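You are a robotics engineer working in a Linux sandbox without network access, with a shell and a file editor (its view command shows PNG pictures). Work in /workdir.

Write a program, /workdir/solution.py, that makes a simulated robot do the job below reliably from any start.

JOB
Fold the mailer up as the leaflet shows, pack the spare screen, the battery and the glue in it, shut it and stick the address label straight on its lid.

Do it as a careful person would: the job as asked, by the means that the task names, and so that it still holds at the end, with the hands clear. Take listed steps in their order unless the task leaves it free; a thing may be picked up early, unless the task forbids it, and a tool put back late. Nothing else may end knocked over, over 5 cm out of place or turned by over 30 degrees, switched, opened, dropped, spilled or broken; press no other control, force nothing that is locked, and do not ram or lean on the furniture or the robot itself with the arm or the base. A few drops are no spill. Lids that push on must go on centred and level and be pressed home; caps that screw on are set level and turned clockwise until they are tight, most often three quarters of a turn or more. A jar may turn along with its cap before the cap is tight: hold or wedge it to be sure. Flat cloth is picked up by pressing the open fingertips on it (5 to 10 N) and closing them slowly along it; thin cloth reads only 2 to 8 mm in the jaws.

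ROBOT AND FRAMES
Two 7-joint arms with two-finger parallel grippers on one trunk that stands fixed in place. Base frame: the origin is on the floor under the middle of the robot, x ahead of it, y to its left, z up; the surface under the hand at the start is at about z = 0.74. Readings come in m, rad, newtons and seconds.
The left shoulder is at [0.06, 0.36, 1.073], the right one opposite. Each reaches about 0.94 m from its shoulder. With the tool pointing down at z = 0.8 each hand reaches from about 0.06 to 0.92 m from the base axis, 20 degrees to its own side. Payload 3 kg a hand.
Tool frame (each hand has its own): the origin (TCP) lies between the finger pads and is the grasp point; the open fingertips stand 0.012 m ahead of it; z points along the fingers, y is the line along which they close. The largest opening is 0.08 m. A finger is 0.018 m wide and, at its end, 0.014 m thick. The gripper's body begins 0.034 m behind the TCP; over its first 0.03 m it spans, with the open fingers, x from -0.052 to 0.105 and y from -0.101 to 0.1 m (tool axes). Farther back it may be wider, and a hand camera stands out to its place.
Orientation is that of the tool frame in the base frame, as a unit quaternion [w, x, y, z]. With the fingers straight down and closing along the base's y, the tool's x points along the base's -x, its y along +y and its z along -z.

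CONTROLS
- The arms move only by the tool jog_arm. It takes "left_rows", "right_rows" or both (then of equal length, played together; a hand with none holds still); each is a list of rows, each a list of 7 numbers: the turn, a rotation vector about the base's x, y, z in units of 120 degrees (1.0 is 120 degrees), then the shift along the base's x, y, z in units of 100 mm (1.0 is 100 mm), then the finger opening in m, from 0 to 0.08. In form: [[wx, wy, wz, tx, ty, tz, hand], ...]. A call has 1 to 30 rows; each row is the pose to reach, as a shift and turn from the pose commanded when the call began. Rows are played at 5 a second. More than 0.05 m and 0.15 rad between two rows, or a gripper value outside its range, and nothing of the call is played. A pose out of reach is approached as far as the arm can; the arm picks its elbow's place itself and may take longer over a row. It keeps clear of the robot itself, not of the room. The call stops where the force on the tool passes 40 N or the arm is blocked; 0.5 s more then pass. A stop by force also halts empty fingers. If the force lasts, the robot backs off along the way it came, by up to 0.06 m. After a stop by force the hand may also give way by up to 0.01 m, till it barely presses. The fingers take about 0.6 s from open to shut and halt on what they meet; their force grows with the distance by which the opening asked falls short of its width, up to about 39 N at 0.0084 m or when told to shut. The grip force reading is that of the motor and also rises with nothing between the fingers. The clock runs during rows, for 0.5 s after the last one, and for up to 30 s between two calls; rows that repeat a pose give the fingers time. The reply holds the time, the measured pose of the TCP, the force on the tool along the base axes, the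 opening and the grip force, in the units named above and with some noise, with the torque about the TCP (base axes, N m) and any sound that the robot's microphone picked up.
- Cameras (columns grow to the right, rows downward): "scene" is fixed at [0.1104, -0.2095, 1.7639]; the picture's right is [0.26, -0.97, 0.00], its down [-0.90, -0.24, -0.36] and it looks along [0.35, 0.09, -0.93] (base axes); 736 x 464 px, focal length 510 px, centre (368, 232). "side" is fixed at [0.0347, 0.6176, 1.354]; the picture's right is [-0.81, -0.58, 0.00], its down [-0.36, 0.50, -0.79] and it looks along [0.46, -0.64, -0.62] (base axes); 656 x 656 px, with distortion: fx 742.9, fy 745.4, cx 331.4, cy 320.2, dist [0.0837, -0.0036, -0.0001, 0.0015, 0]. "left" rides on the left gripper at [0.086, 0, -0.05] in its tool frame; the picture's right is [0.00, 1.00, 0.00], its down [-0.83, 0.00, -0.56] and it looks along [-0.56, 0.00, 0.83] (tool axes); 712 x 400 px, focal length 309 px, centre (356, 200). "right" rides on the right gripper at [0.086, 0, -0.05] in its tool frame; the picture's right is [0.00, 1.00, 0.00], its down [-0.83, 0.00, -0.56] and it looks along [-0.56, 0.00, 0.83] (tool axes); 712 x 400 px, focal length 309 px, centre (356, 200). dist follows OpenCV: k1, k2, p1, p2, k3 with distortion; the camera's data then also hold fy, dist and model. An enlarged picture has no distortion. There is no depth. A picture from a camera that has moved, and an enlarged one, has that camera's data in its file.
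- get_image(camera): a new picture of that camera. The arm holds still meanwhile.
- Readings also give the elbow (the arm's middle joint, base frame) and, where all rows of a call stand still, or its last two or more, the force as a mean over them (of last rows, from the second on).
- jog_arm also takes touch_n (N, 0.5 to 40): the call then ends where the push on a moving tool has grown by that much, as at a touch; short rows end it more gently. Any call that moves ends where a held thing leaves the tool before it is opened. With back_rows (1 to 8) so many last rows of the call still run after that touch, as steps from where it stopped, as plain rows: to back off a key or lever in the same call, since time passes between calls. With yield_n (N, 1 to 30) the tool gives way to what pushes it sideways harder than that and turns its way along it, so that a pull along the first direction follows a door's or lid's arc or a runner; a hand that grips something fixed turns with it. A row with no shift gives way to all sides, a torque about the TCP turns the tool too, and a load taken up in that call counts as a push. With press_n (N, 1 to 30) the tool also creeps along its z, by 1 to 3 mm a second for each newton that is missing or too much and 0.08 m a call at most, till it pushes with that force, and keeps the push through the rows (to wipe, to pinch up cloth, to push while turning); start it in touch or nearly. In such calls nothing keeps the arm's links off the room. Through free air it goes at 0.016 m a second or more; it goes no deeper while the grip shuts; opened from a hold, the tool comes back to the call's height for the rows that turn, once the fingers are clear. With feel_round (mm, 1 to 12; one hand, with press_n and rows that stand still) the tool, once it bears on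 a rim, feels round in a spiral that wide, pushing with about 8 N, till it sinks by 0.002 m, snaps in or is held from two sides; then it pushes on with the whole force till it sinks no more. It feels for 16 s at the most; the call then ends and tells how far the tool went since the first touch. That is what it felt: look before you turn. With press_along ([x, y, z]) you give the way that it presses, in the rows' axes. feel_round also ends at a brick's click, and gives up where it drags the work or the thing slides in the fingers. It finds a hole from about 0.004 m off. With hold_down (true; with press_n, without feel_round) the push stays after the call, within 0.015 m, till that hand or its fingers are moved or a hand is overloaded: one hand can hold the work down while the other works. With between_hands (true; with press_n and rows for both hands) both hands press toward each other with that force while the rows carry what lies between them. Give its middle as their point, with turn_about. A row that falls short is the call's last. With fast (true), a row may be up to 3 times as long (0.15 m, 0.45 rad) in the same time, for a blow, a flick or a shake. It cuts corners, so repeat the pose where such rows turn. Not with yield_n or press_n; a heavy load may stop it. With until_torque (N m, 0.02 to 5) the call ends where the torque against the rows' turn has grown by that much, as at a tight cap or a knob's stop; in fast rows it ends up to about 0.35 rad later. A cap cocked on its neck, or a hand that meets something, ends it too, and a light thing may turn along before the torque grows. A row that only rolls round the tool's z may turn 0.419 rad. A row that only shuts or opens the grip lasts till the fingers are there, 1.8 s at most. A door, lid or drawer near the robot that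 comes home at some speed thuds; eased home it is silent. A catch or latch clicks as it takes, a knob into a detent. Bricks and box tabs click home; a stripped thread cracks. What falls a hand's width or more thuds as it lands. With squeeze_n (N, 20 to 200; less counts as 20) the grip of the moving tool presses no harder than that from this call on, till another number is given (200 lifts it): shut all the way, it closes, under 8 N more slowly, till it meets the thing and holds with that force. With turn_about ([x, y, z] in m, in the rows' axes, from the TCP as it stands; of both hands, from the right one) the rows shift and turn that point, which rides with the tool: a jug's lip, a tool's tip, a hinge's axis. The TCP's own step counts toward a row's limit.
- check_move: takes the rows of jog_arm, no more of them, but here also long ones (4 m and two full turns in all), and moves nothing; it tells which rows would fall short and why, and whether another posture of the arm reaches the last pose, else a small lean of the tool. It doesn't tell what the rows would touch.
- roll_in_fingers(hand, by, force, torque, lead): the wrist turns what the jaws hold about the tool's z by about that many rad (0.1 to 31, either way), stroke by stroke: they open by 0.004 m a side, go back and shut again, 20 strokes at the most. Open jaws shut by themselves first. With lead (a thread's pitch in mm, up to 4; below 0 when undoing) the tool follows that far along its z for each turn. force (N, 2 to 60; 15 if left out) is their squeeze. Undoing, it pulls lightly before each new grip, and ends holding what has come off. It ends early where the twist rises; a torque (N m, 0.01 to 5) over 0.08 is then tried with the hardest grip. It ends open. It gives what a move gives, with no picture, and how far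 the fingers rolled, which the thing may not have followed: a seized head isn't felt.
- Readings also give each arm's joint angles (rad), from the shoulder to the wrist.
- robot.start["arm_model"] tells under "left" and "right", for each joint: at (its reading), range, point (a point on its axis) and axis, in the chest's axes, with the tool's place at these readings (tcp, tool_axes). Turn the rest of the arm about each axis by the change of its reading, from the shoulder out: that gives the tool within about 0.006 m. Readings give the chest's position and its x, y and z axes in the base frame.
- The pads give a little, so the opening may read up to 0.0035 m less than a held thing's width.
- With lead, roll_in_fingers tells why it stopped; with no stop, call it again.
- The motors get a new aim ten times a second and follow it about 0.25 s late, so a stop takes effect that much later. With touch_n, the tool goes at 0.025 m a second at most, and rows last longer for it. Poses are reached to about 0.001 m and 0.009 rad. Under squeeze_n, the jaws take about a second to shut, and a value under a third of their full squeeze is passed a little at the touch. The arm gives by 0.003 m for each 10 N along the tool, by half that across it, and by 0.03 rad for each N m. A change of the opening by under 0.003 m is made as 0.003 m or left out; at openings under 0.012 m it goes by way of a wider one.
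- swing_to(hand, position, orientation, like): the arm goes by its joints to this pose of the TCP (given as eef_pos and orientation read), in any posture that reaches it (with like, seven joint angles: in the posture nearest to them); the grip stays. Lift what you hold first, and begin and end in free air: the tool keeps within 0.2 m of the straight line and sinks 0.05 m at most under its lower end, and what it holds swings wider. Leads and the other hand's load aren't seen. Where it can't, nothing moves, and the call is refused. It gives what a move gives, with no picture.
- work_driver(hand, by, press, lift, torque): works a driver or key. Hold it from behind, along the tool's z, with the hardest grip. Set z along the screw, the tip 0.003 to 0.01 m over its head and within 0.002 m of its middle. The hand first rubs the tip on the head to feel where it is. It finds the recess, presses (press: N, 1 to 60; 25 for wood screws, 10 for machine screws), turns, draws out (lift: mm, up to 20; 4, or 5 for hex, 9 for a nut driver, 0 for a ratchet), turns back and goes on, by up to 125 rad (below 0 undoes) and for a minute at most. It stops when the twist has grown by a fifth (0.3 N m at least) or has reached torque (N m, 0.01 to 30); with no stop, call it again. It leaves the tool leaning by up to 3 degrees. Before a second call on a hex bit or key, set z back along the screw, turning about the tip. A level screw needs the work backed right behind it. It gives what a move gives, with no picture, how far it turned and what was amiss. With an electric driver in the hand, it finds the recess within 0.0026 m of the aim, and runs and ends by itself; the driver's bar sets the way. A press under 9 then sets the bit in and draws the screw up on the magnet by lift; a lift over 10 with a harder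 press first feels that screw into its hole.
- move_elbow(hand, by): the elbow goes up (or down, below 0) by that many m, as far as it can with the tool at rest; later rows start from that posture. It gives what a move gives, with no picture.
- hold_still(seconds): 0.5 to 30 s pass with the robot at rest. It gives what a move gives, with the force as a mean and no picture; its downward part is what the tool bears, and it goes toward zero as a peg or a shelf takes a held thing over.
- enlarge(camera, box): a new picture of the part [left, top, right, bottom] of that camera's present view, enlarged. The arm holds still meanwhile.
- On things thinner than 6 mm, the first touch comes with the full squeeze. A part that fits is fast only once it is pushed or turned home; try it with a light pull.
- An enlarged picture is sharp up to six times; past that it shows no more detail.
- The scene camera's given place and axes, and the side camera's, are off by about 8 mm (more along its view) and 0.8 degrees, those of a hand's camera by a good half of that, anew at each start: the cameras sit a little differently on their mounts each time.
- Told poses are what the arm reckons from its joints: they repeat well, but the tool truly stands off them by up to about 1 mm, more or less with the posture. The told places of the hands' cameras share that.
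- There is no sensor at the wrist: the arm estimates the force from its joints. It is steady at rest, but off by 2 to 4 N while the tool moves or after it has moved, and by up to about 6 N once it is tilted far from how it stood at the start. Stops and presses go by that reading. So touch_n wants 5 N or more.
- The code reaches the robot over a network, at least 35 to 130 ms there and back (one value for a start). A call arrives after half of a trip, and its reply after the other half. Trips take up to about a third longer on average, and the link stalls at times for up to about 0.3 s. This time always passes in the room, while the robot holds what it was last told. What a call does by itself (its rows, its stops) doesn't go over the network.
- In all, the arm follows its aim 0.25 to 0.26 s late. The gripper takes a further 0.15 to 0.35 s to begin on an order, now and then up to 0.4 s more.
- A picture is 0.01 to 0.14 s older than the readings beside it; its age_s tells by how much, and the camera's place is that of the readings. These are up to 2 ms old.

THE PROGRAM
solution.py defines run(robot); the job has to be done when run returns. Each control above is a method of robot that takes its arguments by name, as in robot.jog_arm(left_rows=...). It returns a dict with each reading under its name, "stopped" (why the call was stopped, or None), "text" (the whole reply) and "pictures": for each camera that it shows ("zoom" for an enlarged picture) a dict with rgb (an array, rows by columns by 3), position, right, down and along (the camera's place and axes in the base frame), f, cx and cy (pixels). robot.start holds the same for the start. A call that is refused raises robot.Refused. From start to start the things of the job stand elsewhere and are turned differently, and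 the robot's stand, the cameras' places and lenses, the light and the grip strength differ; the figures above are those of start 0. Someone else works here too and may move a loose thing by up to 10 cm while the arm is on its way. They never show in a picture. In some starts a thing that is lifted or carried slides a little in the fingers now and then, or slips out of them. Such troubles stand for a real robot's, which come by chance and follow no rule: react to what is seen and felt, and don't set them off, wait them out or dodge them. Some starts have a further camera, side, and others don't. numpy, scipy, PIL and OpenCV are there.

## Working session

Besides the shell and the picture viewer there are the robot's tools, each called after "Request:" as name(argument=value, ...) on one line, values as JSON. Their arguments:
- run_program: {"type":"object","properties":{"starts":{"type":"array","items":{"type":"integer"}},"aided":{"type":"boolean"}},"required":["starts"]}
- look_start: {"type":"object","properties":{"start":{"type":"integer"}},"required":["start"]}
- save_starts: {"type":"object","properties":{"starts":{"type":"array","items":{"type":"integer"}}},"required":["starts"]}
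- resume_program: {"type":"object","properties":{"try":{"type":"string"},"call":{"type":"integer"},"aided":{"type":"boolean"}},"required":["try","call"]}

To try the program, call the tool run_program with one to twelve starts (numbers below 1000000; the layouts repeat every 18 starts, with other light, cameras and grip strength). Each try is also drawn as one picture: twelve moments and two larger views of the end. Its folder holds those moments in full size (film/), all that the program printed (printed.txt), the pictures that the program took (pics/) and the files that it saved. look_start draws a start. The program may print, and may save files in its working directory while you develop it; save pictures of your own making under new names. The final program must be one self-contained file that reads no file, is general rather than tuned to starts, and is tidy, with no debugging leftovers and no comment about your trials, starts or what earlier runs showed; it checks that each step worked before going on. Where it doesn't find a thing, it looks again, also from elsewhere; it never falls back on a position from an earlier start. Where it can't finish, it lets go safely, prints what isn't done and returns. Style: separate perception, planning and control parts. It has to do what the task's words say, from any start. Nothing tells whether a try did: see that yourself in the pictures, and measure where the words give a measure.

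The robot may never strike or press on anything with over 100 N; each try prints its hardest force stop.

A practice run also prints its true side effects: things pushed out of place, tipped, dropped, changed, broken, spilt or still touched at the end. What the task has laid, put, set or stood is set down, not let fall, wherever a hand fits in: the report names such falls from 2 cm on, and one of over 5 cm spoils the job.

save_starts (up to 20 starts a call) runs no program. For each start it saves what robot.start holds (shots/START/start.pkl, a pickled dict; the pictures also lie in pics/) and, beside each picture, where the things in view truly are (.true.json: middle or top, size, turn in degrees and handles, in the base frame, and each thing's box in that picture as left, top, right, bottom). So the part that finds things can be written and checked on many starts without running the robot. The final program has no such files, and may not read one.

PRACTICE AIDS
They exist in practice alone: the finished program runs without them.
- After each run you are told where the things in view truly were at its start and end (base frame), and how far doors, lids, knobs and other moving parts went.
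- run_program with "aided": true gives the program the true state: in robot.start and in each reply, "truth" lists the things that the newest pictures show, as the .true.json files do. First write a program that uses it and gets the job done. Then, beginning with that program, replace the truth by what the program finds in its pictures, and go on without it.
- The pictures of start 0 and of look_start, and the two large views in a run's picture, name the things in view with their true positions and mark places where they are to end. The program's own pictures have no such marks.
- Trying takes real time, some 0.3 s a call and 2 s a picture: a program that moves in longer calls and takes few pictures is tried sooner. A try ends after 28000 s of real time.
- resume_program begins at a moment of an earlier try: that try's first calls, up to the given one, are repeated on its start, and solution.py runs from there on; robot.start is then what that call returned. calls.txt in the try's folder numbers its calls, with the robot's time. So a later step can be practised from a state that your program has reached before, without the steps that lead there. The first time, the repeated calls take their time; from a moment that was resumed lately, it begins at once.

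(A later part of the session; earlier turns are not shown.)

Request:
run_program(starts=[110,111,112,113,114,115,128,129,130,131,132,133], aided=true)

```text
start 110: the program ran to its end; ended at 1588 s after 721 calls; force stops 0; side effects: none; picture: runs/244_start110/film.png
truly, at the start (base frame, m): mailer middle [0.545, -0.087, 0.741], turned -106.0 degrees; spare screen middle [0.489, 0.267, 0.748], turned -91.0 degrees; mailer inside top [0.549, -0.088, 0.743], turned -106.0 degrees; battery middle [0.759, 0.154, 0.748], turned 168.0 degrees; glue middle [0.662, 0.392, 0.749], turned 37.0 degrees; address label middle [0.553, -0.402, 0.815], turned -57.0 degrees; mailer right outer wall middle [0.512, -0.204, 0.741], turned to -0.0 degrees (shut 90.0, open 0.0); mailer right back ear middle [0.593, -0.211, 0.741], turned to 0.0 degrees (shut 90.0, open 0.0); mailer right wall top middle [0.502, -0.238, 0.741], turned to -0.0 degrees (shut 90.0, open 0.0); mailer right inner wall middle [0.493, -0.272, 0.741], turned to -0.0 degrees (shut 90.0, open 0.0); mailer back wall middle [0.624, -0.109, 0.741], turned to -0.0 degrees (shut 90.0, open 0.0); mailer right front ear middle [0.439, -0.168, 0.741], turned to -0.0 degrees (shut 90.0, open 0.0); label feeder middle [0.587, -0.379, 0.777], turned -57.0 degrees; mailer right lid wing middle [0.672, -0.228, 0.741], turned to 0.0 degrees (shut 90.0, open 0.0); mailer front wall middle [0.467, -0.065, 0.741], turned to 0.0 degrees (shut 90.0, open 0.0); mailer lid middle [0.7, -0.131, 0.741], turned to -0.0 degrees (shut 90.0, open 0.0)
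truly, at the end (base frame, m): mailer middle [0.492, 0.034, 0.741], turned -90.0 degrees; spare screen middle [0.493, 0.038, 0.751], turned -89.0 degrees; mailer inside top [0.496, 0.034, 0.743], turned -90.0 degrees; battery middle [0.494, 0.034, 0.767], turned 90.0 degrees; glue middle [0.496, 0.033, 0.784], turned 90.0 degrees; address label middle [0.493, 0.036, 0.806], turned -90.0 degrees; mailer left wall top middle [0.492, 0.119, 0.806], turned to 90.6 degrees (shut 90.0, open 0.0); mailer left outer wall middle [0.492, 0.122, 0.774], turned to 89.6 degrees (shut 90.0, open 0.0); mailer left lid wing middle [0.494, 0.109, 0.781], turned to 93.4 degrees (shut 90.0, open 0.0); mailer left front ear middle [0.464, 0.119, 0.773], turned to 89.4 degrees (shut 90.0, open 0.0); mailer left inner wall middle [0.492, 0.115, 0.775], turned to 88.7 degrees (shut 90.0, open 0.0); label feeder middle [0.586, -0.38, 0.777], turned -57.0 degrees; mailer left back ear middle [0.519, 0.119, 0.772], turned to 89.4 degrees (shut 90.0, open 0.0); mailer right wall top middle [0.493, -0.051, 0.806], turned to 90.7 degrees (shut 90.0, open 0.0); mailer lid middle [0.493, 0.034, 0.804], turned to 91.5 degrees (shut 90.0, open 0.0); mailer right outer wall middle [0.493, -0.055, 0.774], turned to 89.6 degrees (shut 90.0, open 0.0)
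truly, parts that move: mailer right outer wall turns from 90 (shut) to 0 (open) degrees: -0 at the start, -0.1 to 90.4 on the way, 89.6 at the end; mailer right back ear turns from 90 (shut) to 0 (open) degrees: 0 at the start, -27.9 to 151.1 on the way, 89.4 at the end; mailer right wall top turns from 90 (shut) to 0 (open) degrees: -0 at the start, -1 to 94.1 on the way, 90.7 at the end; mailer right inner wall turns from 90 (shut) to 0 (open) degrees: -0 at the start, -0 to 139.7 on the way, 88.7 at the end; mailer back wall turns from 90 (shut) to 0 (open) degrees: -0 at the start, -0 to 148.3 on the way, 91.1 at the end; mailer right front ear turns from 90 (shut) to 0 (open) degrees: -0 at the start, -40.6 to 155.5 on the way, 89.4 at the end; mailer right lid wing turns from 90 (shut) to 0 (open) degrees: 0 at the start, 0 to 155.8 on the way, 92.5 at the end; mailer front wall turns from 90 (shut) to 0 (open) degrees: 0 at the start, 0 to 149.5 on the way, 89.3 at the end
The mailer is folded, packed, shut and labelled.

start 111: the program ran to its end; ended at 1365 s after 645 calls; force stops 0; side effects: none; picture: runs/244_start111/film.png
truly, at the start (base frame, m): mailer middle [0.685, -0.036, 0.741], turned 130.0 degrees; spare screen middle [0.485, 0.183, 0.748], turned 38.0 degrees; mailer inside top [0.682, -0.039, 0.743], turned 130.0 degrees; battery middle [0.709, 0.174, 0.748], turned -41.0 degrees; glue middle [0.554, 0.331, 0.749], turned -89.0 degrees; address label middle [0.53, -0.467, 0.815], turned -95.0 degrees; mailer right inner wall middle [0.563, 0.112, 0.741], turned to -0.0 degrees (shut 90.0, open 0.0); mailer tuck flap middle [0.502, -0.188, 0.741], turned to -0.0 degrees (shut 90.0, open 0.0); mailer left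 lid wing middle [0.626, -0.216, 0.741], turned to 0.0 degrees (shut 90.0, open 0.0); mailer lid middle [0.561, -0.139, 0.741], turned to -0.0 degrees (shut 90.0, open 0.0); mailer right wall top middle [0.585, 0.085, 0.741], turned to -0.0 degrees (shut 90.0, open 0.0); mailer right outer wall middle [0.608, 0.057, 0.741], turned to -0.0 degrees (shut 90.0, open 0.0); mailer left back ear middle [0.692, -0.169, 0.741], turned to 0.0 degrees (shut 90.0, open 0.0); mailer back wall middle [0.622, -0.088, 0.741], turned to -0.0 degrees (shut 90.0, open 0.0); mailer right lid wing middle [0.497, -0.061, 0.741], turned to 0.0 degrees (shut 90.0, open 0.0); label feeder middle [0.571, -0.47, 0.777], turned -95.0 degrees
truly, at the end (base frame, m): mailer middle [0.487, 0.009, 0.741], turned -91.0 degrees; spare screen middle [0.489, 0.009, 0.751], turned 89.0 degrees; mailer inside top [0.491, 0.009, 0.743], turned -91.0 degrees; battery middle [0.489, 0.007, 0.767], turned -91.0 degrees; glue middle [0.488, 0.006, 0.784], turned -92.0 degrees; address label middle [0.486, 0.008, 0.806], turned -92.0 degrees; mailer left wall top middle [0.489, 0.094, 0.807], turned to 90.2 degrees (shut 90.0, open 0.0); mailer right wall top middle [0.485, -0.076, 0.807], turned to 90.0 degrees (shut 90.0, open 0.0); mailer left outer wall middle [0.489, 0.098, 0.774], turned to 89.6 degrees (shut 90.0, open 0.0); mailer left front ear middle [0.461, 0.095, 0.773], turned to 89.4 degrees (shut 90.0, open 0.0); mailer left lid wing middle [0.491, 0.086, 0.781], turned to 90.8 degrees (shut 90.0, open 0.0); mailer left inner wall middle [0.489, 0.09, 0.775], turned to 89.2 degrees (shut 90.0, open 0.0); mailer left back ear middle [0.516, 0.094, 0.772], turned to 89.4 degrees (shut 90.0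, open 0.0); mailer right outer wall middle [0.485, -0.079, 0.774], turned to 89.6 degrees (shut 90.0, open 0.0); mailer right front ear middle [0.457, -0.075, 0.773], turned to 89.4 degrees (shut 90.0, open 0.0); mailer right lid wing middle [0.487, -0.066, 0.781], turned to 93.7 degrees (shut 90.0, open 0.0)
truly, parts that move: mailer right inner wall turns from 90 (shut) to 0 (open) degrees: -0 at the start, -0 to 139.9 on the way, 89.4 at the end; mailer tuck flap turns from 90 (shut) to 0 (open) degrees: -0 at the start, -0 to 106.7 on the way, 88.1 at the end; mailer left lid wing turns from 90 (shut) to 0 (open) degrees: 0 at the start, 0 to 154.7 on the way, 90.8 at the end; mailer lid turns from 90 (shut) to 0 (open) degrees: -0 at the start, -105.3 to 91.5 on the way, 91.5 at the end; mailer right wall top turns from 90 (shut) to 0 (open) degrees: -0 at the start, -1.2 to 92.4 on the way, 90 at the end; mailer right outer wall turns from 90 (shut) to 0 (open) degrees: -0 at the start, -0.1 to 90.5 on the way, 89.6 at the end; mailer left back ear turns from 90 (shut) to 0 (open) degrees: 0 at the start, -38.4 to 151 on the way, 89.4 at the end; mailer back wall turns from 90 (shut) to 0 (open) degrees: -0 at the start, -0 to 150.7 on the way, 91.2 at the end
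The mailer is folded, packed, shut and labelled.

start 112: the program ran to its end; ended at 1414 s after 670 calls; force stops 0; side effects: none; picture: runs/244_start112/film.png
truly, at the start (base frame, m): mailer middle [0.56, -0.055, 0.741], turned -9.0 degrees; spare screen middle [0.46, 0.245, 0.748], turned 136.0 degrees; mailer inside top [0.56, -0.051, 0.743], turned -9.0 degrees; battery middle [0.589, 0.327, 0.748], turned 67.0 degrees; glue middle [0.672, 0.209, 0.749], turned -19.0 degrees; address label middle [0.508, -0.436, 0.815], turned -61.0 degrees; label feeder middle [0.544, -0.416, 0.777], turned -61.0 degrees; mailer front wall middle [0.547, -0.135, 0.741], turned to 0.0 degrees (shut 90.0, open 0.0); mailer tuck flap middle [0.596, 0.18, 0.741], turned to -0.0 degrees (shut 90.0, open 0.0); mailer right front ear middle [0.653, -0.15, 0.741], turned to -0.0 degrees (shut 90.0, open 0.0); mailer left front ear middle [0.443, -0.118, 0.741], turned to -0.0 degrees (shut 90.0, open 0.0); mailer lid middle [0.584, 0.104, 0.741], turned to -0.0 degrees (shut 90.0, open 0.0); mailer right lid wing middle [0.684, 0.089, 0.741], turned to 0.0 degrees (shut 90.0, open 0.0); mailer left lid wing middle [0.485, 0.119, 0.741], turned to 0.0 degrees (shut 90.0, open 0.0); mailer right outer wall middle [0.679, -0.073, 0.741], turned to -0.0 degrees (shut 90.0, open 0.0); mailer left outer wall middle [0.44, -0.037, 0.741], turned to -0.0 degrees (shut 90.0, open 0.0)
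truly, at the end (base frame, m): mailer middle [0.486, 0.029, 0.741], turned -86.0 degrees; spare screen middle [0.488, 0.031, 0.751], turned 94.0 degrees; mailer inside top [0.49, 0.029, 0.743], turned -86.0 degrees; battery middle [0.489, 0.028, 0.767], turned 94.0 degrees; glue middle [0.489, 0.027, 0.784], turned -86.0 degrees; address label middle [0.486, 0.031, 0.806], turned -86.0 degrees; mailer left wall top middle [0.481, 0.114, 0.807], turned to 89.7 degrees (shut 90.0, open 0.0); mailer left outer wall middle [0.481, 0.117, 0.774], turned to 89.6 degrees (shut 90.0, open 0.0); mailer left lid wing middle [0.484, 0.104, 0.781], turned to 93.3 degrees (shut 90.0, open 0.0); mailer left front ear middle [0.453, 0.112, 0.773], turned to 89.4 degrees (shut 90.0, open 0.0); mailer left inner wall middle [0.481, 0.11, 0.775], turned to 89.7 degrees (shut 90.0, open 0.0); label feeder middle [0.544, -0.416, 0.777], turned -60.0 degrees; mailer right wall top middle [0.492, -0.056, 0.807], turned to 89.5 degrees (shut 90.0, open 0.0); mailer left back ear middle [0.508, 0.115, 0.772], turned to 89.4 degrees (shut 90.0, open 0.0); mailer lid middle [0.487, 0.029, 0.804], turned to 91.5 degrees (shut 90.0, open 0.0); mailer right outer wall middle [0.492, -0.06, 0.774], turned to 89.6 degrees (shut 90.0, open 0.0)
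truly, parts that move: mailer front wall turns from 90 (shut) to 0 (open) degrees: 0 at the start, 0 to 151.3 on the way, 89.2 at the end; mailer tuck flap turns from 90 (shut) to 0 (open) degrees: -0 at the start, -0 to 108.6 on the way, 88.1 at the end; mailer right front ear turns from 90 (shut) to 0 (open) degrees: -0 at the start, -46.2 to 156 on the way, 89.4 at the end; mailer left front ear turns from 90 (shut) to 0 (open) degrees: -0 at the start, -53.9 to 149.2 on the way, 89.4 at the end; mailer lid turns from 90 (shut) to 0 (open) degrees: -0 at the start, -102.6 to 91.5 on the way, 91.5 at the end; mailer right lid wing turns from 90 (shut) to 0 (open) degrees: 0 at the start, 0 to 155.6 on the way, 91.3 at the end; mailer left lid wing turns from 90 (shut) to 0 (open) degrees: 0 at the start, 0 to 158.3 on the way, 93.3 at the end; mailer right outer wall turns from 90 (shut) to 0 (open) degrees: -0 at the start, -0.1 to 90.5 on the way, 89.6 at the end
The mailer is folded, packed, shut and labelled.

start 113: the program ran to its end; ended at 1301 s after 615 calls; force stops 0; side effects: none; picture: runs/244_start113/film.png
truly, at the start (base frame, m): mailer middle [0.67, -0.112, 0.741], turned 68.0 degrees; spare screen middle [0.399, 0.184, 0.748], turned -177.0 degrees; mailer inside top [0.666, -0.111, 0.743], turned 68.0 degrees; battery middle [0.572, 0.224, 0.748], turned 61.0 degrees; glue middle [0.724, 0.252, 0.749], turned 98.0 degrees; address label middle [0.579, -0.385, 0.815], turned -112.0 degrees; mailer left back ear middle [0.556, -0.181, 0.741], turned to 0.0 degrees (shut 90.0, open 0.0); mailer left lid wing middle [0.483, -0.145, 0.741], turned to 0.0 degrees (shut 90.0, open 0.0); mailer left wall top middle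 [0.611, -0.257, 0.741], turned to -0.0 degrees (shut 90.0, open 0.0); mailer left outer wall middle [0.625, -0.224, 0.741], turned to -0.0 degrees (shut 90.0, open 0.0); mailer left inner wall middle [0.598, -0.29, 0.741], turned to -0.0 degrees (shut 90.0, open 0.0); mailer back wall middle [0.594, -0.081, 0.741], turned to -0.0 degrees (shut 90.0, open 0.0); label feeder middle [0.616, -0.4, 0.777], turned -112.0 degrees; mailer lid middle [0.52, -0.051, 0.741], turned to -0.0 degrees (shut 90.0, open 0.0); mailer left front ear middle [0.704, -0.241, 0.741], turned to -0.0 degrees (shut 90.0, open 0.0); mailer tuck flap middle [0.45, -0.023, 0.741], turned to -0.0 degrees (shut 90.0, open 0.0)
truly, at the end (base frame, m): mailer middle [0.489, 0.025, 0.741], turned -89.0 degrees; spare screen middle [0.492, 0.03, 0.751], turned 91.0 degrees; mailer inside top [0.493, 0.025, 0.743], turned -89.0 degrees; battery middle [0.492, 0.026, 0.767], turned 92.0 degrees; address label middle [0.489, 0.024, 0.806], turned -89.0 degrees; mailer left wall top middle [0.488, 0.111, 0.807], turned to 89.8 degrees (shut 90.0, open 0.0); mailer left outer wall middle [0.488, 0.114, 0.774], turned to 89.6 degrees (shut 90.0, open 0.0); mailer left lid wing middle [0.49, 0.102, 0.781], turned to 91.0 degrees (shut 90.0, open 0.0); mailer left front ear middle [0.46, 0.11, 0.773], turned to 89.4 degrees (shut 90.0, open 0.0); mailer right wall top middle [0.491, -0.06, 0.807], turned to 89.1 degrees (shut 90.0, open 0.0); mailer left inner wall middle [0.488, 0.107, 0.775], turned to 89.6 degrees (shut 90.0, open 0.0); mailer left back ear middle [0.515, 0.111, 0.772], turned to 89.4 degrees (shut 90.0, open 0.0); mailer lid middle [0.489, 0.025, 0.804], turned to 91.5 degrees (shut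 90.0, open 0.0); label feeder middle [0.616, -0.4, 0.777], turned -112.0 degrees; mailer right outer wall middle [0.491, -0.063, 0.774], turned to 89.6 degrees (shut 90.0, open 0.0); mailer right front ear middle [0.463, -0.06, 0.773], turned to 89.4 degrees (shut 90.0, open 0.0)
truly, parts that move: mailer left back ear turns from 90 (shut) to 0 (open) degrees: 0 at the start, -39.6 to 149.5 on the way, 89.4 at the end; mailer left lid wing turns from 90 (shut) to 0 (open) degrees: 0 at the start, 0 to 153.7 on the way, 91 at the end; mailer left wall top turns from 90 (shut) to 0 (open) degrees: -0 at the start, -0.5 to 92.7 on the way, 89.8 at the end; mailer left outer wall turns from 90 (shut) to 0 (open) degrees: -0 at the start, -0.1 to 90.5 on the way, 89.6 at the end; mailer left inner wall turns from 90 (shut) to 0 (open) degrees: -0 at the start, -0 to 140.3 on the way, 89.6 at the end; mailer back wall turns from 90 (shut) to 0 (open) degrees: -0 at the start, -0 to 151 on the way, 91.2 at the end; mailer lid turns from 90 (shut) to 0 (open) degrees: -0 at the start, -104.8 to 91.5 on the way, 91.5 at the end; mailer left front ear turns from 90 (shut) to 0 (open) degrees: -0 at the start, -55.4 to 149.8 on the way, 89.4 at the end
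The mailer is folded, packed, shut and labelled.

start 114: the program ran to its end; ended at 1411 s after 679 calls; force stops 0; side effects: none; picture: runs/244_start114/film.png
truly, at the start (base frame, m): mailer middle [0.531, -0.107, 0.741], turned -126.0 degrees; spare screen middle [0.491, 0.115, 0.748], turned -160.0 degrees; mailer inside top [0.534, -0.109, 0.743], turned -126.0 degrees; battery middle [0.584, 0.305, 0.748], turned 9.0 degrees; glue middle [0.658, 0.202, 0.749], turned 57.0 degrees; address label middle [0.657, -0.429, 0.815], turned -108.0 degrees; mailer right back ear middle [0.532, -0.24, 0.741], turned to 0.0 degrees (shut 90.0, open 0.0); mailer right lid wing middle [0.6, -0.283, 0.741], turned to 0.0 degrees (shut 90.0, open 0.0); mailer right outer wall middle [0.459, -0.204, 0.741], turned to -0.0 degrees (shut 90.0, open 0.0); mailer back wall middle [0.596, -0.155, 0.741], turned to -0.0 degrees (shut 90.0, open 0.0); mailer right wall top middle [0.438, -0.233, 0.741], turned to -0.0 degrees (shut 90.0, open 0.0); mailer lid middle [0.661, -0.203, 0.741], turned to -0.0 degrees (shut 90.0, open 0.0); mailer left front ear middle [0.529, 0.026, 0.741], turned to -0.0 degrees (shut 90.0, open 0.0); mailer right inner wall middle [0.417, -0.261, 0.741], turned to -0.0 degrees (shut 90.0, open 0.0); mailer right front ear middle [0.403, -0.145, 0.741], turned to -0.0 degrees (shut 90.0, open 0.0); mailer left inner wall middle [0.644, 0.048, 0.741], turned to -0.0 degrees (shut 90.0, open 0.0)
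truly, at the end (base frame, m): mailer middle [0.49, 0.024, 0.741], turned -90.0 degrees; spare screen middle [0.49, 0.027, 0.751], turned -89.0 degrees; mailer inside top [0.494, 0.024, 0.743], turned -90.0 degrees; battery middle [0.492, 0.023, 0.767], turned -90.0 degrees; glue middle [0.492, 0.023, 0.784], turned 90.0 degrees; address label middle [0.488, 0.022, 0.806], turned -90.0 degrees; mailer left wall top middle [0.489, 0.11, 0.807], turned to 90.2 degrees (shut 90.0, open 0.0); mailer left outer wall middle [0.489, 0.113, 0.774], turned to 89.6 degrees (shut 90.0, open 0.0); mailer right wall top middle [0.49, -0.061, 0.807], turned to 90.4 degrees (shut 90.0, open 0.0); mailer left lid wing middle [0.491, 0.1, 0.781], turned to 92.4 degrees (shut 90.0, open 0.0); mailer left front ear middle [0.461, 0.109, 0.773], turned to 89.4 degrees (shut 90.0, open 0.0); mailer left inner wall middle [0.489, 0.106, 0.775], turned to 89.2 degrees (shut 90.0, open 0.0); mailer left back ear middle [0.516, 0.11, 0.772], turned to 89.4 degrees (shut 90.0, open 0.0); mailer right outer wall middle [0.49, -0.064, 0.774], turned to 89.6 degrees (shut 90.0, open 0.0); mailer lid middle [0.49, 0.024, 0.804], turned to 91.5 degrees (shut 90.0, open 0.0); mailer right front ear middle [0.462, -0.061, 0.773], turned to 89.4 degrees (shut 90.0, open 0.0)
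truly, parts that move: mailer right back ear turns from 90 (shut) to 0 (open) degrees: 0 at the start, -36.4 to 142.5 on the way, 89.4 at the end; mailer right lid wing turns from 90 (shut) to 0 (open) degrees: 0 at the start, 0 to 155.5 on the way, 91.1 at the end; mailer right outer wall turns from 90 (shut) to 0 (open) degrees: -0 at the start, -0.1 to 90.5 on the way, 89.6 at the end; mailer back wall turns from 90 (shut) to 0 (open) degrees: -0 at the start, -0 to 150.2 on the way, 91.2 at the end; mailer right wall top turns from 90 (shut) to 0 (open) degrees: -0 at the start, -1 to 92.7 on the way, 90.4 at the end; mailer lid turns from 90 (shut) to 0 (open) degrees: -0 at the start, -104.9 to 91.5 on the way, 91.5 at the end; mailer left front ear turns from 90 (shut) to 0 (open) degrees: -0 at the start, -56.7 to 150.7 on the way, 89.4 at the end; mailer right inner wall turns from 90 (shut) to 0 (open) degrees: -0 at the start, -0 to 140.3 on the way, 89 at the end
The mailer is folded, packed, shut and labelled.

start 115: the program ran to its end; ended at 1356 s after 644 calls; force stops 0; side effects: none; picture: runs/244_start115/film.png
truly, at the start (base frame, m): mailer middle [0.464, -0.197, 0.741], turned -74.0 degrees; spare screen middle [0.684, 0.207, 0.748], turned 54.0 degrees; mailer inside top [0.467, -0.196, 0.743], turned -74.0 degrees; battery middle [0.449, 0.296, 0.748], turned -163.0 degrees; glue middle [0.647, 0.076, 0.749], turned -172.0 degrees; address label middle [0.628, -0.396, 0.815], turned -88.0 degrees; label feeder middle [0.668, -0.394, 0.777], turned -88.0 degrees; mailer right back ear middle [0.57, -0.277, 0.741], turned to 0.0 degrees (shut 90.0, open 0.0); mailer right lid wing middle [0.646, -0.249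, 0.741], turned to 0.0 degrees (shut 90.0, open 0.0); mailer right outer wall middle [0.497, -0.313, 0.741], turned to -0.0 degrees (shut 90.0, open 0.0); mailer right wall top middle [0.508, -0.348, 0.741], turned to -0.0 degrees (shut 90.0, open 0.0); mailer right inner wall middle [0.517, -0.381, 0.741], turned to -0.0 degrees (shut 90.0, open 0.0); mailer back wall middle [0.542, -0.174, 0.741], turned to -0.0 degrees (shut 90.0, open 0.0); mailer lid middle [0.619, -0.152, 0.741], turned to -0.0 degrees (shut 90.0, open 0.0); mailer right front ear middle [0.417, -0.322, 0.741], turned to -0.0 degrees (shut 90.0, open 0.0); mailer tuck flap middle [0.692, -0.131, 0.741], turned to -0.0 degrees (shut 90.0, open 0.0)
truly, at the end (base frame, m): mailer middle [0.492, 0.023, 0.741], turned -90.0 degrees; spare screen middle [0.493, 0.026, 0.751], turned 91.0 degrees; mailer inside top [0.496, 0.023, 0.743], turned -90.0 degrees; battery middle [0.495, 0.022, 0.767], turned -90.0 degrees; glue middle [0.494, 0.021, 0.784], turned 91.0 degrees; address label middle [0.493, 0.025, 0.806], turned -90.0 degrees; mailer left wall top middle [0.492, 0.109, 0.807], turned to 89.3 degrees (shut 90.0, open 0.0); mailer right wall top middle [0.493, -0.062, 0.806], turned to 90.6 degrees (shut 90.0, open 0.0); mailer left outer wall middle [0.492, 0.112, 0.774], turned to 89.6 degrees (shut 90.0, open 0.0); mailer left lid wing middle [0.494, 0.1, 0.781], turned to 92.0 degrees (shut 90.0, open 0.0); mailer left front ear middle [0.464, 0.108, 0.773], turned to 89.4 degrees (shut 90.0, open 0.0); mailer left inner wall middle [0.492, 0.105, 0.775], turned to 90.1 degrees (shut 90.0, open 0.0); mailer left back ear middle [0.518, 0.109, 0.772], turned to 89.4 degrees (shut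 90.0, open 0.0); mailer right outer wall middle [0.493, -0.065, 0.774], turned to 89.6 degrees (shut 90.0, open 0.0); mailer right front ear middle [0.465, -0.062, 0.773], turned to 89.4 degrees (shut 90.0, open 0.0); mailer lid middle [0.492, 0.023, 0.804], turned to 91.5 degrees (shut 90.0, open 0.0)
truly, parts that move: mailer right back ear turns from 90 (shut) to 0 (open) degrees: 0 at the start, -37.5 to 147.6 on the way, 89.4 at the end; mailer right lid wing turns from 90 (shut) to 0 (open) degrees: 0 at the start, 0 to 156.5 on the way, 92.6 at the end; mailer right outer wall turns from 90 (shut) to 0 (open) degrees: -0 at the start, -0.1 to 90.5 on the way, 89.6 at the end; mailer right wall top turns from 90 (shut) to 0 (open) degrees: -0 at the start, -1.1 to 93 on the way, 90.6 at the end; mailer right inner wall turns from 90 (shut) to 0 (open) degrees: -0 at the start, -0 to 140.3 on the way, 88.7 at the end; mailer back wall turns from 90 (shut) to 0 (open) degrees: -0 at the start, -0 to 150.5 on the way, 91.2 at the end; mailer lid turns from 90 (shut) to 0 (open) degrees: -0 at the start, -103.8 to 91.5 on the way, 91.5 at the end; mailer right front ear turns from 90 (shut) to 0 (open) degrees: -0 at the start, -47.1 to 156.6 on the way, 89.4 at the end
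The mailer is folded, packed, shut and labelled.

start 128: the program ran to its end; ended at 1506 s after 736 calls; force stops 0; side effects: none; picture: runs/244_start128/film.png
truly, at the start (base frame, m): mailer middle [0.545, -0.087, 0.741], turned -106.0 degrees; spare screen middle [0.489, 0.268, 0.748], turned -91.0 degrees; mailer inside top [0.549, -0.088, 0.743], turned -106.0 degrees; battery middle [0.759, 0.155, 0.748], turned 168.0 degrees; glue middle [0.662, 0.393, 0.749], turned 37.0 degrees; address label middle [0.553, -0.402, 0.815], turned -57.0 degrees; label feeder middle [0.587, -0.379, 0.777], turned -57.0 degrees; mailer right back ear middle [0.593, -0.211, 0.741], turned to 0.0 degrees (shut 90.0, open 0.0); mailer right wall top middle [0.502, -0.238, 0.741], turned to -0.0 degrees (shut 90.0, open 0.0); mailer right inner wall middle [0.493, -0.271, 0.741], turned to -0.0 degrees (shut 90.0, open 0.0); mailer right outer wall middle [0.512, -0.203, 0.741], turned to -0.0 degrees (shut 90.0, open 0.0); mailer right lid wing middle [0.672, -0.228, 0.741], turned to 0.0 degrees (shut 90.0, open 0.0); mailer right front ear middle [0.439, -0.167, 0.741], turned to -0.0 degrees (shut 90.0, open 0.0); mailer back wall middle [0.624, -0.109, 0.741], turned to -0.0 degrees (shut 90.0, open 0.0); mailer lid middle [0.7, -0.131, 0.741], turned to -0.0 degrees (shut 90.0, open 0.0); mailer front wall middle [0.467, -0.065, 0.741], turned to 0.0 degrees (shut 90.0, open 0.0)
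truly, at the end (base frame, m): mailer middle [0.51, 0.05, 0.741], turned -86.0 degrees; spare screen middle [0.512, 0.053, 0.751], turned -87.0 degrees; mailer inside top [0.514, 0.05, 0.743], turned -86.0 degrees; battery middle [0.513, 0.052, 0.767], turned 94.0 degrees; glue middle [0.513, 0.049, 0.784], turned 94.0 degrees; address label middle [0.507, 0.048, 0.806], turned -86.0 degrees; mailer left wall top middle [0.504, 0.135, 0.807], turned to 90.3 degrees (shut 90.0, open 0.0); mailer left lid wing middle [0.507, 0.127, 0.781], turned to 90.9 degrees (shut 90.0, open 0.0); mailer left outer wall middle [0.504, 0.139, 0.774], turned to 89.6 degrees (shut 90.0, open 0.0); mailer left front ear middle [0.476, 0.133, 0.773], turned to 89.4 degrees (shut 90.0, open 0.0); mailer left inner wall middle [0.505, 0.131, 0.775], turned to 89.1 degrees (shut 90.0, open 0.0); mailer left back ear middle [0.531, 0.137, 0.772], turned to 89.4 degrees (shut 90.0, open 0.0); label feeder middle [0.587, -0.379, 0.777], turned -57.0 degrees; mailer lid middle [0.51, 0.05, 0.804], turned to 91.5 degrees (shut 90.0, open 0.0); mailer right wall top middle [0.515, -0.035, 0.807], turned to 88.2 degrees (shut 90.0, open 0.0); mailer front wall middle [0.46, 0.047, 0.774], turned to 89.2 degrees (shut 90.0, open 0.0)
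truly, parts that move: mailer right back ear turns from 90 (shut) to 0 (open) degrees: 0 at the start, -27.8 to 149.6 on the way, 89.4 at the end; mailer right wall top turns from 90 (shut) to 0 (open) degrees: -0 at the start, -0.8 to 91.1 on the way, 88.2 at the end; mailer right inner wall turns from 90 (shut) to 0 (open) degrees: -0 at the start, -0 to 132.9 on the way, 91.1 at the end; mailer right outer wall turns from 90 (shut) to 0 (open) degrees: -0 at the start, -0.1 to 90.5 on the way, 89.6 at the end; mailer right lid wing turns from 90 (shut) to 0 (open) degrees: 0 at the start, 0 to 155.8 on the way, 91.3 at the end; mailer right front ear turns from 90 (shut) to 0 (open) degrees: -0 at the start, -43 to 156.9 on the way, 89.4 at the end; mailer back wall turns from 90 (shut) to 0 (open) degrees: -0 at the start, -0 to 148 on the way, 91.2 at the end; mailer lid turns from 90 (shut) to 0 (open) degrees: -0 at the start, -103.1 to 91.5 on the way, 91.5 at the end
Drawing back, as the glue has slipped
Drawing back, as a move was cut short: stopped in row 11 (left hand): the held thing left the tool
The mailer is folded, packed, shut and labelled.

start 129: the program ran to its end; ended at 1419 s after 667 calls; force stops 0; side effects: none; picture: runs/244_start129/film.png
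truly, at the start (base frame, m): mailer middle [0.685, -0.036, 0.741], turned 130.0 degrees; spare screen middle [0.485, 0.183, 0.748], turned 38.0 degrees; mailer inside top [0.682, -0.039, 0.743], turned 130.0 degrees; battery middle [0.709, 0.174, 0.748], turned -41.0 degrees; glue middle [0.554, 0.331, 0.749], turned -89.0 degrees; address label middle [0.53, -0.467, 0.815], turned -95.0 degrees; mailer tuck flap middle [0.502, -0.188, 0.741], turned to -0.0 degrees (shut 90.0, open 0.0); mailer lid middle [0.561, -0.139, 0.741], turned to -0.0 degrees (shut 90.0, open 0.0); mailer left lid wing middle [0.626, -0.216, 0.741], turned to 0.0 degrees (shut 90.0, open 0.0); mailer right inner wall middle [0.563, 0.112, 0.741], turned to -0.0 degrees (shut 90.0, open 0.0); mailer right front ear middle [0.679, 0.097, 0.741], turned to -0.0 degrees (shut 90.0, open 0.0); mailer right wall top middle [0.585, 0.085, 0.741], turned to -0.0 degrees (shut 90.0, open 0.0); mailer right lid wing middle [0.497, -0.061, 0.741], turned to 0.0 degrees (shut 90.0, open 0.0); mailer back wall middle [0.622, -0.088, 0.741], turned to -0.0 degrees (shut 90.0, open 0.0); mailer right outer wall middle [0.608, 0.057, 0.741], turned to -0.0 degrees (shut 90.0, open 0.0); mailer left back ear middle [0.692, -0.169, 0.741], turned to 0.0 degrees (shut 90.0, open 0.0)
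truly, at the end (base frame, m): mailer middle [0.482, 0.019, 0.741], turned -89.0 degrees; spare screen middle [0.484, 0.023, 0.751], turned 91.0 degrees; mailer inside top [0.486, 0.019, 0.743], turned -89.0 degrees; battery middle [0.485, 0.02, 0.767], turned -89.0 degrees; glue middle [0.485, 0.019, 0.784], turned -88.0 degrees; address label middle [0.484, 0.02, 0.806], turned -88.0 degrees; mailer left wall top middle [0.48, 0.104, 0.807], turned to 89.8 degrees (shut 90.0, open 0.0); mailer right wall top middle [0.484, -0.066, 0.807], turned to 90.1 degrees (shut 90.0, open 0.0); mailer left outer wall middle [0.48, 0.108, 0.774], turned to 89.6 degrees (shut 90.0, open 0.0); mailer left lid wing middle [0.482, 0.096, 0.781], turned to 91.9 degrees (shut 90.0, open 0.0); mailer left front ear middle [0.452, 0.104, 0.773], turned to 89.4 degrees (shut 90.0, open 0.0); mailer left inner wall middle [0.48, 0.101, 0.775], turned to 89.6 degrees (shut 90.0, open 0.0); mailer left back ear middle [0.507, 0.105, 0.772], turned to 89.4 degrees (shut 90.0, open 0.0); mailer right outer wall middle [0.485, -0.069, 0.774], turned to 89.6 degrees (shut 90.0, open 0.0); mailer right front ear middle [0.456, -0.066, 0.773], turned to 89.4 degrees (shut 90.0, open 0.0); mailer right lid wing middle [0.486, -0.058, 0.781], turned to 89.1 degrees (shut 90.0, open 0.0)
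truly, parts that move: mailer tuck flap turns from 90 (shut) to 0 (open) degrees: -0 at the start, -0 to 109.5 on the way, 88.1 at the end; mailer lid turns from 90 (shut) to 0 (open) degrees: -0 at the start, -104.1 to 91.5 on the way, 91.5 at the end; mailer left lid wing turns from 90 (shut) to 0 (open) degrees: 0 at the start, 0 to 155.6 on the way, 91.9 at the end; mailer right inner wall turns from 90 (shut) to 0 (open) degrees: -0 at the start, -0 to 140.3 on the way, 89.3 at the end; mailer right front ear turns from 90 (shut) to 0 (open) degrees: -0 at the start, -45.7 to 153.4 on the way, 89.4 at the end; mailer right wall top turns from 90 (shut) to 0 (open) degrees: -0 at the start, -1.2 to 92.3 on the way, 90.1 at the end; mailer right lid wing turns from 90 (shut) to 0 (open) degrees: 0 at the start, 0 to 155.1 on the way, 89.1 at the end; mailer back wall turns from 90 (shut) to 0 (open) degrees: -0 at the start, -0 to 150.3 on the way, 91.2 at the end
Drawing back, as a move was cut short: stopped in row 6 (left hand): the held thing left the tool
The mailer is folded, packed, shut and labelled.

start 130: the program ran to its end; ended at 1299 s after 602 calls; force stops 0; side effects: none; picture: runs/244_start130/film.png
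truly, at the start (base frame, m): mailer middle [0.56, -0.055, 0.741], turned -9.0 degrees; spare screen middle [0.46, 0.245, 0.748], turned 136.0 degrees; mailer inside top [0.56, -0.051, 0.743], turned -9.0 degrees; battery middle [0.589, 0.327, 0.748], turned 67.0 degrees; glue middle [0.672, 0.209, 0.749], turned -19.0 degrees; address label middle [0.508, -0.436, 0.815], turned -61.0 degrees; mailer tuck flap middle [0.596, 0.18, 0.741], turned to -0.0 degrees (shut 90.0, open 0.0); mailer lid middle [0.584, 0.104, 0.741], turned to -0.0 degrees (shut 90.0, open 0.0); mailer right front ear middle [0.653, -0.15, 0.741], turned to -0.0 degrees (shut 90.0, open 0.0); mailer left lid wing middle [0.485, 0.119, 0.741], turned to 0.0 degrees (shut 90.0, open 0.0); mailer front wall middle [0.547, -0.135, 0.741], turned to 0.0 degrees (shut 90.0, open 0.0); mailer right lid wing middle [0.684, 0.089, 0.741], turned to 0.0 degrees (shut 90.0, open 0.0); label feeder middle [0.544, -0.416, 0.777], turned -61.0 degrees; mailer right outer wall middle [0.679, -0.073, 0.741], turned to -0.0 degrees (shut 90.0, open 0.0); mailer back wall middle [0.572, 0.026, 0.741], turned to -0.0 degrees (shut 90.0, open 0.0); mailer right wall top middle [0.715, -0.079, 0.741], turned to -0.0 degrees (shut 90.0, open 0.0)
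truly, at the end (base frame, m): mailer middle [0.487, 0.026, 0.741], turned -89.0 degrees; spare screen middle [0.487, 0.028, 0.751], turned 92.0 degrees; mailer inside top [0.491, 0.026, 0.743], turned -89.0 degrees; battery middle [0.489, 0.023, 0.767], turned 92.0 degrees; glue middle [0.489, 0.023, 0.784], turned -88.0 degrees; address label middle [0.485, 0.025, 0.806], turned -89.0 degrees; mailer left wall top middle [0.485, 0.111, 0.807], turned to 89.8 degrees (shut 90.0, open 0.0); mailer left outer wall middle [0.485, 0.114, 0.774], turned to 89.6 degrees (shut 90.0, open 0.0); mailer left lid wing middle [0.487, 0.102, 0.781], turned to 92.5 degrees (shut 90.0, open 0.0); mailer left front ear middle [0.457, 0.11, 0.773], turned to 89.4 degrees (shut 90.0, open 0.0); mailer right wall top middle [0.489, -0.059, 0.806], turned to 91.2 degrees (shut 90.0, open 0.0); mailer left inner wall middle [0.485, 0.107, 0.775], turned to 89.6 degrees (shut 90.0, open 0.0); label feeder middle [0.544, -0.416, 0.777], turned -60.0 degrees; mailer left back ear middle [0.512, 0.112, 0.772], turned to 89.4 degrees (shut 90.0, open 0.0); mailer lid middle [0.487, 0.026, 0.804], turned to 91.5 degrees (shut 90.0, open 0.0); mailer right outer wall middle [0.489, -0.063, 0.774], turned to 89.6 degrees (shut 90.0, open 0.0)
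truly, parts that move: mailer tuck flap turns from 90 (shut) to 0 (open) degrees: -0 at the start, -0.1 to 108.2 on the way, 88.1 at the end; mailer lid turns from 90 (shut) to 0 (open) degrees: -0 at the start, -104.2 to 91.5 on the way, 91.5 at the end; mailer right front ear turns from 90 (shut) to 0 (open) degrees: -0 at the start, -46 to 154.7 on the way, 89.4 at the end; mailer left lid wing turns from 90 (shut) to 0 (open) degrees: 0 at the start, 0 to 156 on the way, 92.5 at the end; mailer front wall turns from 90 (shut) to 0 (open) degrees: 0 at the start, 0 to 150.6 on the way, 89.2 at the end; mailer right lid wing turns from 90 (shut) to 0 (open) degrees: 0 at the start, 0 to 155.7 on the way, 92.1 at the end; mailer right outer wall turns from 90 (shut) to 0 (open) degrees: -0 at the start, -0.1 to 90.5 on the way, 89.6 at the end; mailer back wall turns from 90 (shut) to 0 (open) degrees: -0 at the start, -0 to 150.7 on the way, 91.2 at the end
The mailer is folded, packed, shut and labelled.

start 131: the program ran to its end; ended at 1331 s after 617 calls; force stops 0; side effects: none; picture: runs/244_start131/film.png
truly, at the start (base frame, m): mailer middle [0.67, -0.112, 0.741], turned 68.0 degrees; spare screen middle [0.399, 0.184, 0.748], turned -177.0 degrees; mailer inside top [0.666, -0.111, 0.743], turned 68.0 degrees; battery middle [0.572, 0.224, 0.748], turned 61.0 degrees; glue middle [0.724, 0.252, 0.749], turned 98.0 degrees; address label middle [0.579, -0.385, 0.815], turned -112.0 degrees; mailer left wall top middle [0.611, -0.257, 0.741], turned to -0.0 degrees (shut 90.0, open 0.0); mailer left outer wall middle [0.625, -0.224, 0.741], turned to -0.0 degrees (shut 90.0, open 0.0); mailer left inner wall middle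 [0.598, -0.29, 0.741], turned to -0.0 degrees (shut 90.0, open 0.0); mailer left back ear middle [0.556, -0.181, 0.741], turned to 0.0 degrees (shut 90.0, open 0.0); label feeder middle [0.616, -0.4, 0.777], turned -112.0 degrees; mailer left front ear middle [0.704, -0.241, 0.741], turned to -0.0 degrees (shut 90.0, open 0.0); mailer left lid wing middle [0.483, -0.145, 0.741], turned to 0.0 degrees (shut 90.0, open 0.0); mailer back wall middle [0.594, -0.081, 0.741], turned to -0.0 degrees (shut 90.0, open 0.0); mailer front wall middle [0.745, -0.142, 0.741], turned to 0.0 degrees (shut 90.0, open 0.0); mailer lid middle [0.52, -0.051, 0.741], turned to -0.0 degrees (shut 90.0, open 0.0)
truly, at the end (base frame, m): mailer middle [0.486, 0.02, 0.741], turned -90.0 degrees; spare screen middle [0.487, 0.023, 0.751], turned 91.0 degrees; mailer inside top [0.49, 0.02, 0.743], turned -90.0 degrees; battery middle [0.487, 0.019, 0.767], turned 92.0 degrees; glue middle [0.486, 0.019, 0.784], turned 90.0 degrees; address label middle [0.486, 0.024, 0.806], turned -90.0 degrees; mailer left wall top middle [0.486, 0.105, 0.807], turned to 89.9 degrees (shut 90.0, open 0.0); mailer right wall top middle [0.486, -0.065, 0.806], turned to 90.5 degrees (shut 90.0, open 0.0); mailer left outer wall middle [0.486, 0.109, 0.774], turned to 89.6 degrees (shut 90.0, open 0.0); mailer left lid wing middle [0.488, 0.097, 0.781], turned to 90.8 degrees (shut 90.0, open 0.0); mailer left front ear middle [0.458, 0.105, 0.773], turned to 89.4 degrees (shut 90.0, open 0.0); mailer left inner wall middle [0.486, 0.102, 0.775], turned to 89.5 degrees (shut 90.0, open 0.0); mailer left back ear middle [0.513, 0.105, 0.772], turned to 89.4 degrees (shut 90.0, open 0.0); mailer right outer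 wall middle [0.486, -0.068, 0.774], turned to 89.6 degrees (shut 90.0, open 0.0); mailer right lid wing middle [0.488, -0.057, 0.781], turned to 89.2 degrees (shut 90.0, open 0.0); mailer right front ear middle [0.458, -0.065, 0.773], turned to 89.4 degrees (shut 90.0, open 0.0)
truly, parts that move: mailer left wall top turns from 90 (shut) to 0 (open) degrees: -0 at the start, -0.5 to 92.4 on the way, 89.9 at the end; mailer left outer wall turns from 90 (shut) to 0 (open) degrees: -0 at the start, -0.3 to 90.5 on the way, 89.6 at the end; mailer left inner wall turns from 90 (shut) to 0 (open) degrees: -0 at the start, -0 to 141.3 on the way, 89.5 at the end; mailer left back ear turns from 90 (shut) to 0 (open) degrees: 0 at the start, -40.1 to 149.1 on the way, 89.4 at the end; mailer left front ear turns from 90 (shut) to 0 (open) degrees: -0 at the start, -57.8 to 153.6 on the way, 89.4 at the end; mailer left lid wing turns from 90 (shut) to 0 (open) degrees: 0 at the start, 0 to 155.5 on the way, 90.8 at the end; mailer back wall turns from 90 (shut) to 0 (open) degrees: -0 at the start, -0.1 to 151.1 on the way, 91.2 at the end; mailer front wall turns from 90 (shut) to 0 (open) degrees: 0 at the start, 0 to 149.7 on the way, 89.2 at the end
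The mailer is folded, packed, shut and labelled.

start 132: the program ran to its end; ended at 1428 s after 674 calls; force stops 0; side effects: none; picture: runs/244_start132/film.png
truly, at the start (base frame, m): mailer middle [0.531, -0.107, 0.741], turned -126.0 degrees; spare screen middle [0.491, 0.115, 0.748], turned -160.0 degrees; mailer inside top [0.534, -0.109, 0.743], turned -126.0 degrees; battery middle [0.584, 0.305, 0.748], turned 9.0 degrees; glue middle [0.658, 0.202, 0.749], turned 57.0 degrees; address label middle [0.657, -0.429, 0.815], turned -108.0 degrees; mailer right outer wall middle [0.459, -0.204, 0.741], turned to -0.0 degrees (shut 90.0, open 0.0); mailer right back ear middle [0.532, -0.24, 0.741], turned to 0.0 degrees (shut 90.0, open 0.0); mailer right wall top middle [0.438, -0.233, 0.741], turned to -0.0 degrees (shut 90.0, open 0.0); mailer right inner wall middle [0.417, -0.261, 0.741], turned to -0.0 degrees (shut 90.0, open 0.0); mailer right front ear middle [0.403, -0.145, 0.741], turned to -0.0 degrees (shut 90.0, open 0.0); mailer back wall middle [0.596, -0.155, 0.741], turned to -0.0 degrees (shut 90.0, open 0.0); mailer front wall middle [0.465, -0.059, 0.741], turned to 0.0 degrees (shut 90.0, open 0.0); mailer right lid wing middle [0.6, -0.283, 0.741], turned to 0.0 degrees (shut 90.0, open 0.0); mailer left front ear middle [0.529, 0.026, 0.741], turned to -0.0 degrees (shut 90.0, open 0.0); mailer lid middle [0.661, -0.203, 0.741], turned to -0.0 degrees (shut 90.0, open 0.0)
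truly, at the end (base frame, m): mailer middle [0.49, 0.019, 0.741], turned -93.0 degrees; spare screen middle [0.491, 0.024, 0.751], turned -92.0 degrees; mailer inside top [0.494, 0.019, 0.743], turned -93.0 degrees; battery middle [0.492, 0.02, 0.767], turned -93.0 degrees; glue middle [0.493, 0.018, 0.784], turned 87.0 degrees; address label middle [0.488, 0.02, 0.806], turned -93.0 degrees; mailer left wall top middle [0.494, 0.104, 0.807], turned to 88.9 degrees (shut 90.0, open 0.0); mailer right wall top middle [0.485, -0.066, 0.807], turned to 90.3 degrees (shut 90.0, open 0.0); mailer left front ear middle [0.466, 0.106, 0.773], turned to 89.4 degrees (shut 90.0, open 0.0); mailer left outer wall middle [0.494, 0.108, 0.774], turned to 89.6 degrees (shut 90.0, open 0.0); mailer left lid wing middle [0.496, 0.096, 0.781], turned to 90.2 degrees (shut 90.0, open 0.0); mailer left inner wall middle [0.494, 0.1, 0.775], turned to 90.5 degrees (shut 90.0, open 0.0); mailer left back ear middle [0.521, 0.103, 0.772], turned to 89.4 degrees (shut 90.0, open 0.0); mailer right outer wall middle [0.485, -0.069, 0.774], turned to 89.6 degrees (shut 90.0, open 0.0); mailer right lid wing middle [0.488, -0.057, 0.781], turned to 93.4 degrees (shut 90.0, open 0.0); mailer right front ear middle [0.457, -0.065, 0.773], turned to 89.4 degrees (shut 90.0, open 0.0)
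truly, parts that move: mailer right outer wall turns from 90 (shut) to 0 (open) degrees: -0 at the start, -0.1 to 90.4 on the way, 89.6 at the end; mailer right back ear turns from 90 (shut) to 0 (open) degrees: 0 at the start, -35.1 to 139.2 on the way, 89.4 at the end; mailer right wall top turns from 90 (shut) to 0 (open) degrees: -0 at the start, -0.7 to 92.6 on the way, 90.3 at the end; mailer right inner wall turns from 90 (shut) to 0 (open) degrees: -0 at the start, -0 to 140 on the way, 89.1 at the end; mailer right front ear turns from 90 (shut) to 0 (open) degrees: -0 at the start, -41.6 to 153 on the way, 89.4 at the end; mailer back wall turns from 90 (shut) to 0 (open) degrees: -0 at the start, -0 to 149.9 on the way, 91 at the end; mailer front wall turns from 90 (shut) to 0 (open) degrees: 0 at the start, 0 to 149.9 on the way, 89.4 at the end; mailer right lid wing turns from 90 (shut) to 0 (open) degrees: 0 at the start, 0 to 156.5 on the way, 93.4 at the end
The mailer is folded, packed, shut and labelled.

start 133: the program ran to its end; ended at 1377 s after 651 calls; force stops 0; side effects: none; picture: runs/244_start133/film.png
truly, at the start (base frame, m): mailer middle [0.464, -0.197, 0.741], turned -74.0 degrees; spare screen middle [0.684, 0.207, 0.748], turned 54.0 degrees; mailer inside top [0.467, -0.196, 0.743], turned -74.0 degrees; battery middle [0.449, 0.296, 0.748], turned -163.0 degrees; glue middle [0.647, 0.075, 0.749], turned -172.0 degrees; address label middle [0.627, -0.396, 0.815], turned -88.0 degrees; mailer left lid wing middle [0.59, -0.056, 0.741], turned to 0.0 degrees (shut 90.0, open 0.0); mailer left back ear middle [0.511, -0.073, 0.741], turned to 0.0 degrees (shut 90.0, open 0.0); mailer right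 outer wall middle [0.497, -0.314, 0.741], turned to -0.0 degrees (shut 90.0, open 0.0); mailer right back ear middle [0.57, -0.277, 0.741], turned to 0.0 degrees (shut 90.0, open 0.0); mailer right wall top middle [0.507, -0.348, 0.741], turned to -0.0 degrees (shut 90.0, open 0.0); label feeder middle [0.668, -0.395, 0.777], turned -88.0 degrees; mailer right inner wall middle [0.517, -0.381, 0.741], turned to -0.0 degrees (shut 90.0, open 0.0); mailer left inner wall middle [0.41, -0.013, 0.741], turned to -0.0 degrees (shut 90.0, open 0.0); mailer right lid wing middle [0.646, -0.249, 0.741], turned to 0.0 degrees (shut 90.0, open 0.0); mailer right front ear middle [0.416, -0.322, 0.741], turned to -0.0 degrees (shut 90.0, open 0.0)
truly, at the end (base frame, m): mailer middle [0.488, 0.025, 0.741], turned -89.0 degrees; spare screen middle [0.49, 0.031, 0.751], turned 89.0 degrees; mailer inside top [0.492, 0.025, 0.743], turned -89.0 degrees; battery middle [0.49, 0.025, 0.767], turned -90.0 degrees; glue middle [0.491, 0.024, 0.784], turned 91.0 degrees; address label middle [0.489, 0.028, 0.806], turned -89.0 degrees; mailer left wall top middle [0.486, 0.11, 0.807], turned to 88.7 degrees (shut 90.0, open 0.0); mailer left outer wall middle [0.486, 0.113, 0.774], turned to 89.6 degrees (shut 90.0, open 0.0); mailer left lid wing middle [0.489, 0.101, 0.781], turned to 91.2 degrees (shut 90.0, open 0.0); mailer right wall top middle [0.489, -0.06, 0.807], turned to 90.2 degrees (shut 90.0, open 0.0); mailer left front ear middle [0.459, 0.11, 0.773], turned to 89.4 degrees (shut 90.0, open 0.0); mailer left inner wall middle [0.487, 0.106, 0.775], turned to 90.7 degrees (shut 90.0, open 0.0); mailer left back ear middle [0.513, 0.11, 0.772], turned to 89.4 degrees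 (shut 90.0, open 0.0); mailer right outer wall middle [0.489, -0.064, 0.774], turned to 89.6 degrees (shut 90.0, open 0.0); mailer lid middle [0.488, 0.025, 0.804], turned to 91.5 degrees (shut 90.0, open 0.0); mailer right front ear middle [0.461, -0.061, 0.773], turned to 89.4 degrees (shut 90.0, open 0.0)
truly, parts that move: mailer left lid wing turns from 90 (shut) to 0 (open) degrees: 0 at the start, 0 to 154.6 on the way, 91.2 at the end; mailer left back ear turns from 90 (shut) to 0 (open) degrees: 0 at the start, -39.4 to 148.5 on the way, 89.4 at the end; mailer right outer wall turns from 90 (shut) to 0 (open) degrees: -0 at the start, -0.1 to 90.5 on the way, 89.6 at the end; mailer right back ear turns from 90 (shut) to 0 (open) degrees: 0 at the start, -39.4 to 149.3 on the way, 89.4 at the end; mailer right wall top turns from 90 (shut) to 0 (open) degrees: -0 at the start, -0.8 to 92.1 on the way, 90.2 at the end; mailer right inner wall turns from 90 (shut) to 0 (open) degrees: -0 at the start, -0 to 140.8 on the way, 89.2 at the end; mailer left inner wall turns from 90 (shut) to 0 (open) degrees: -0 at the start, -0 to 140.8 on the way, 90.7 at the end; mailer right lid wing turns from 90 (shut) to 0 (open) degrees: 0 at the start, 0 to 155.6 on the way, 91.7 at the end
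Drawing back, as a move was cut short: stopped in row 4 (left hand): the held thing left the tool
Drawing back, as a move was cut short: stopped in row 8 (left hand): the held thing left the tool
The mailer is folded, packed, shut and labelled.
```

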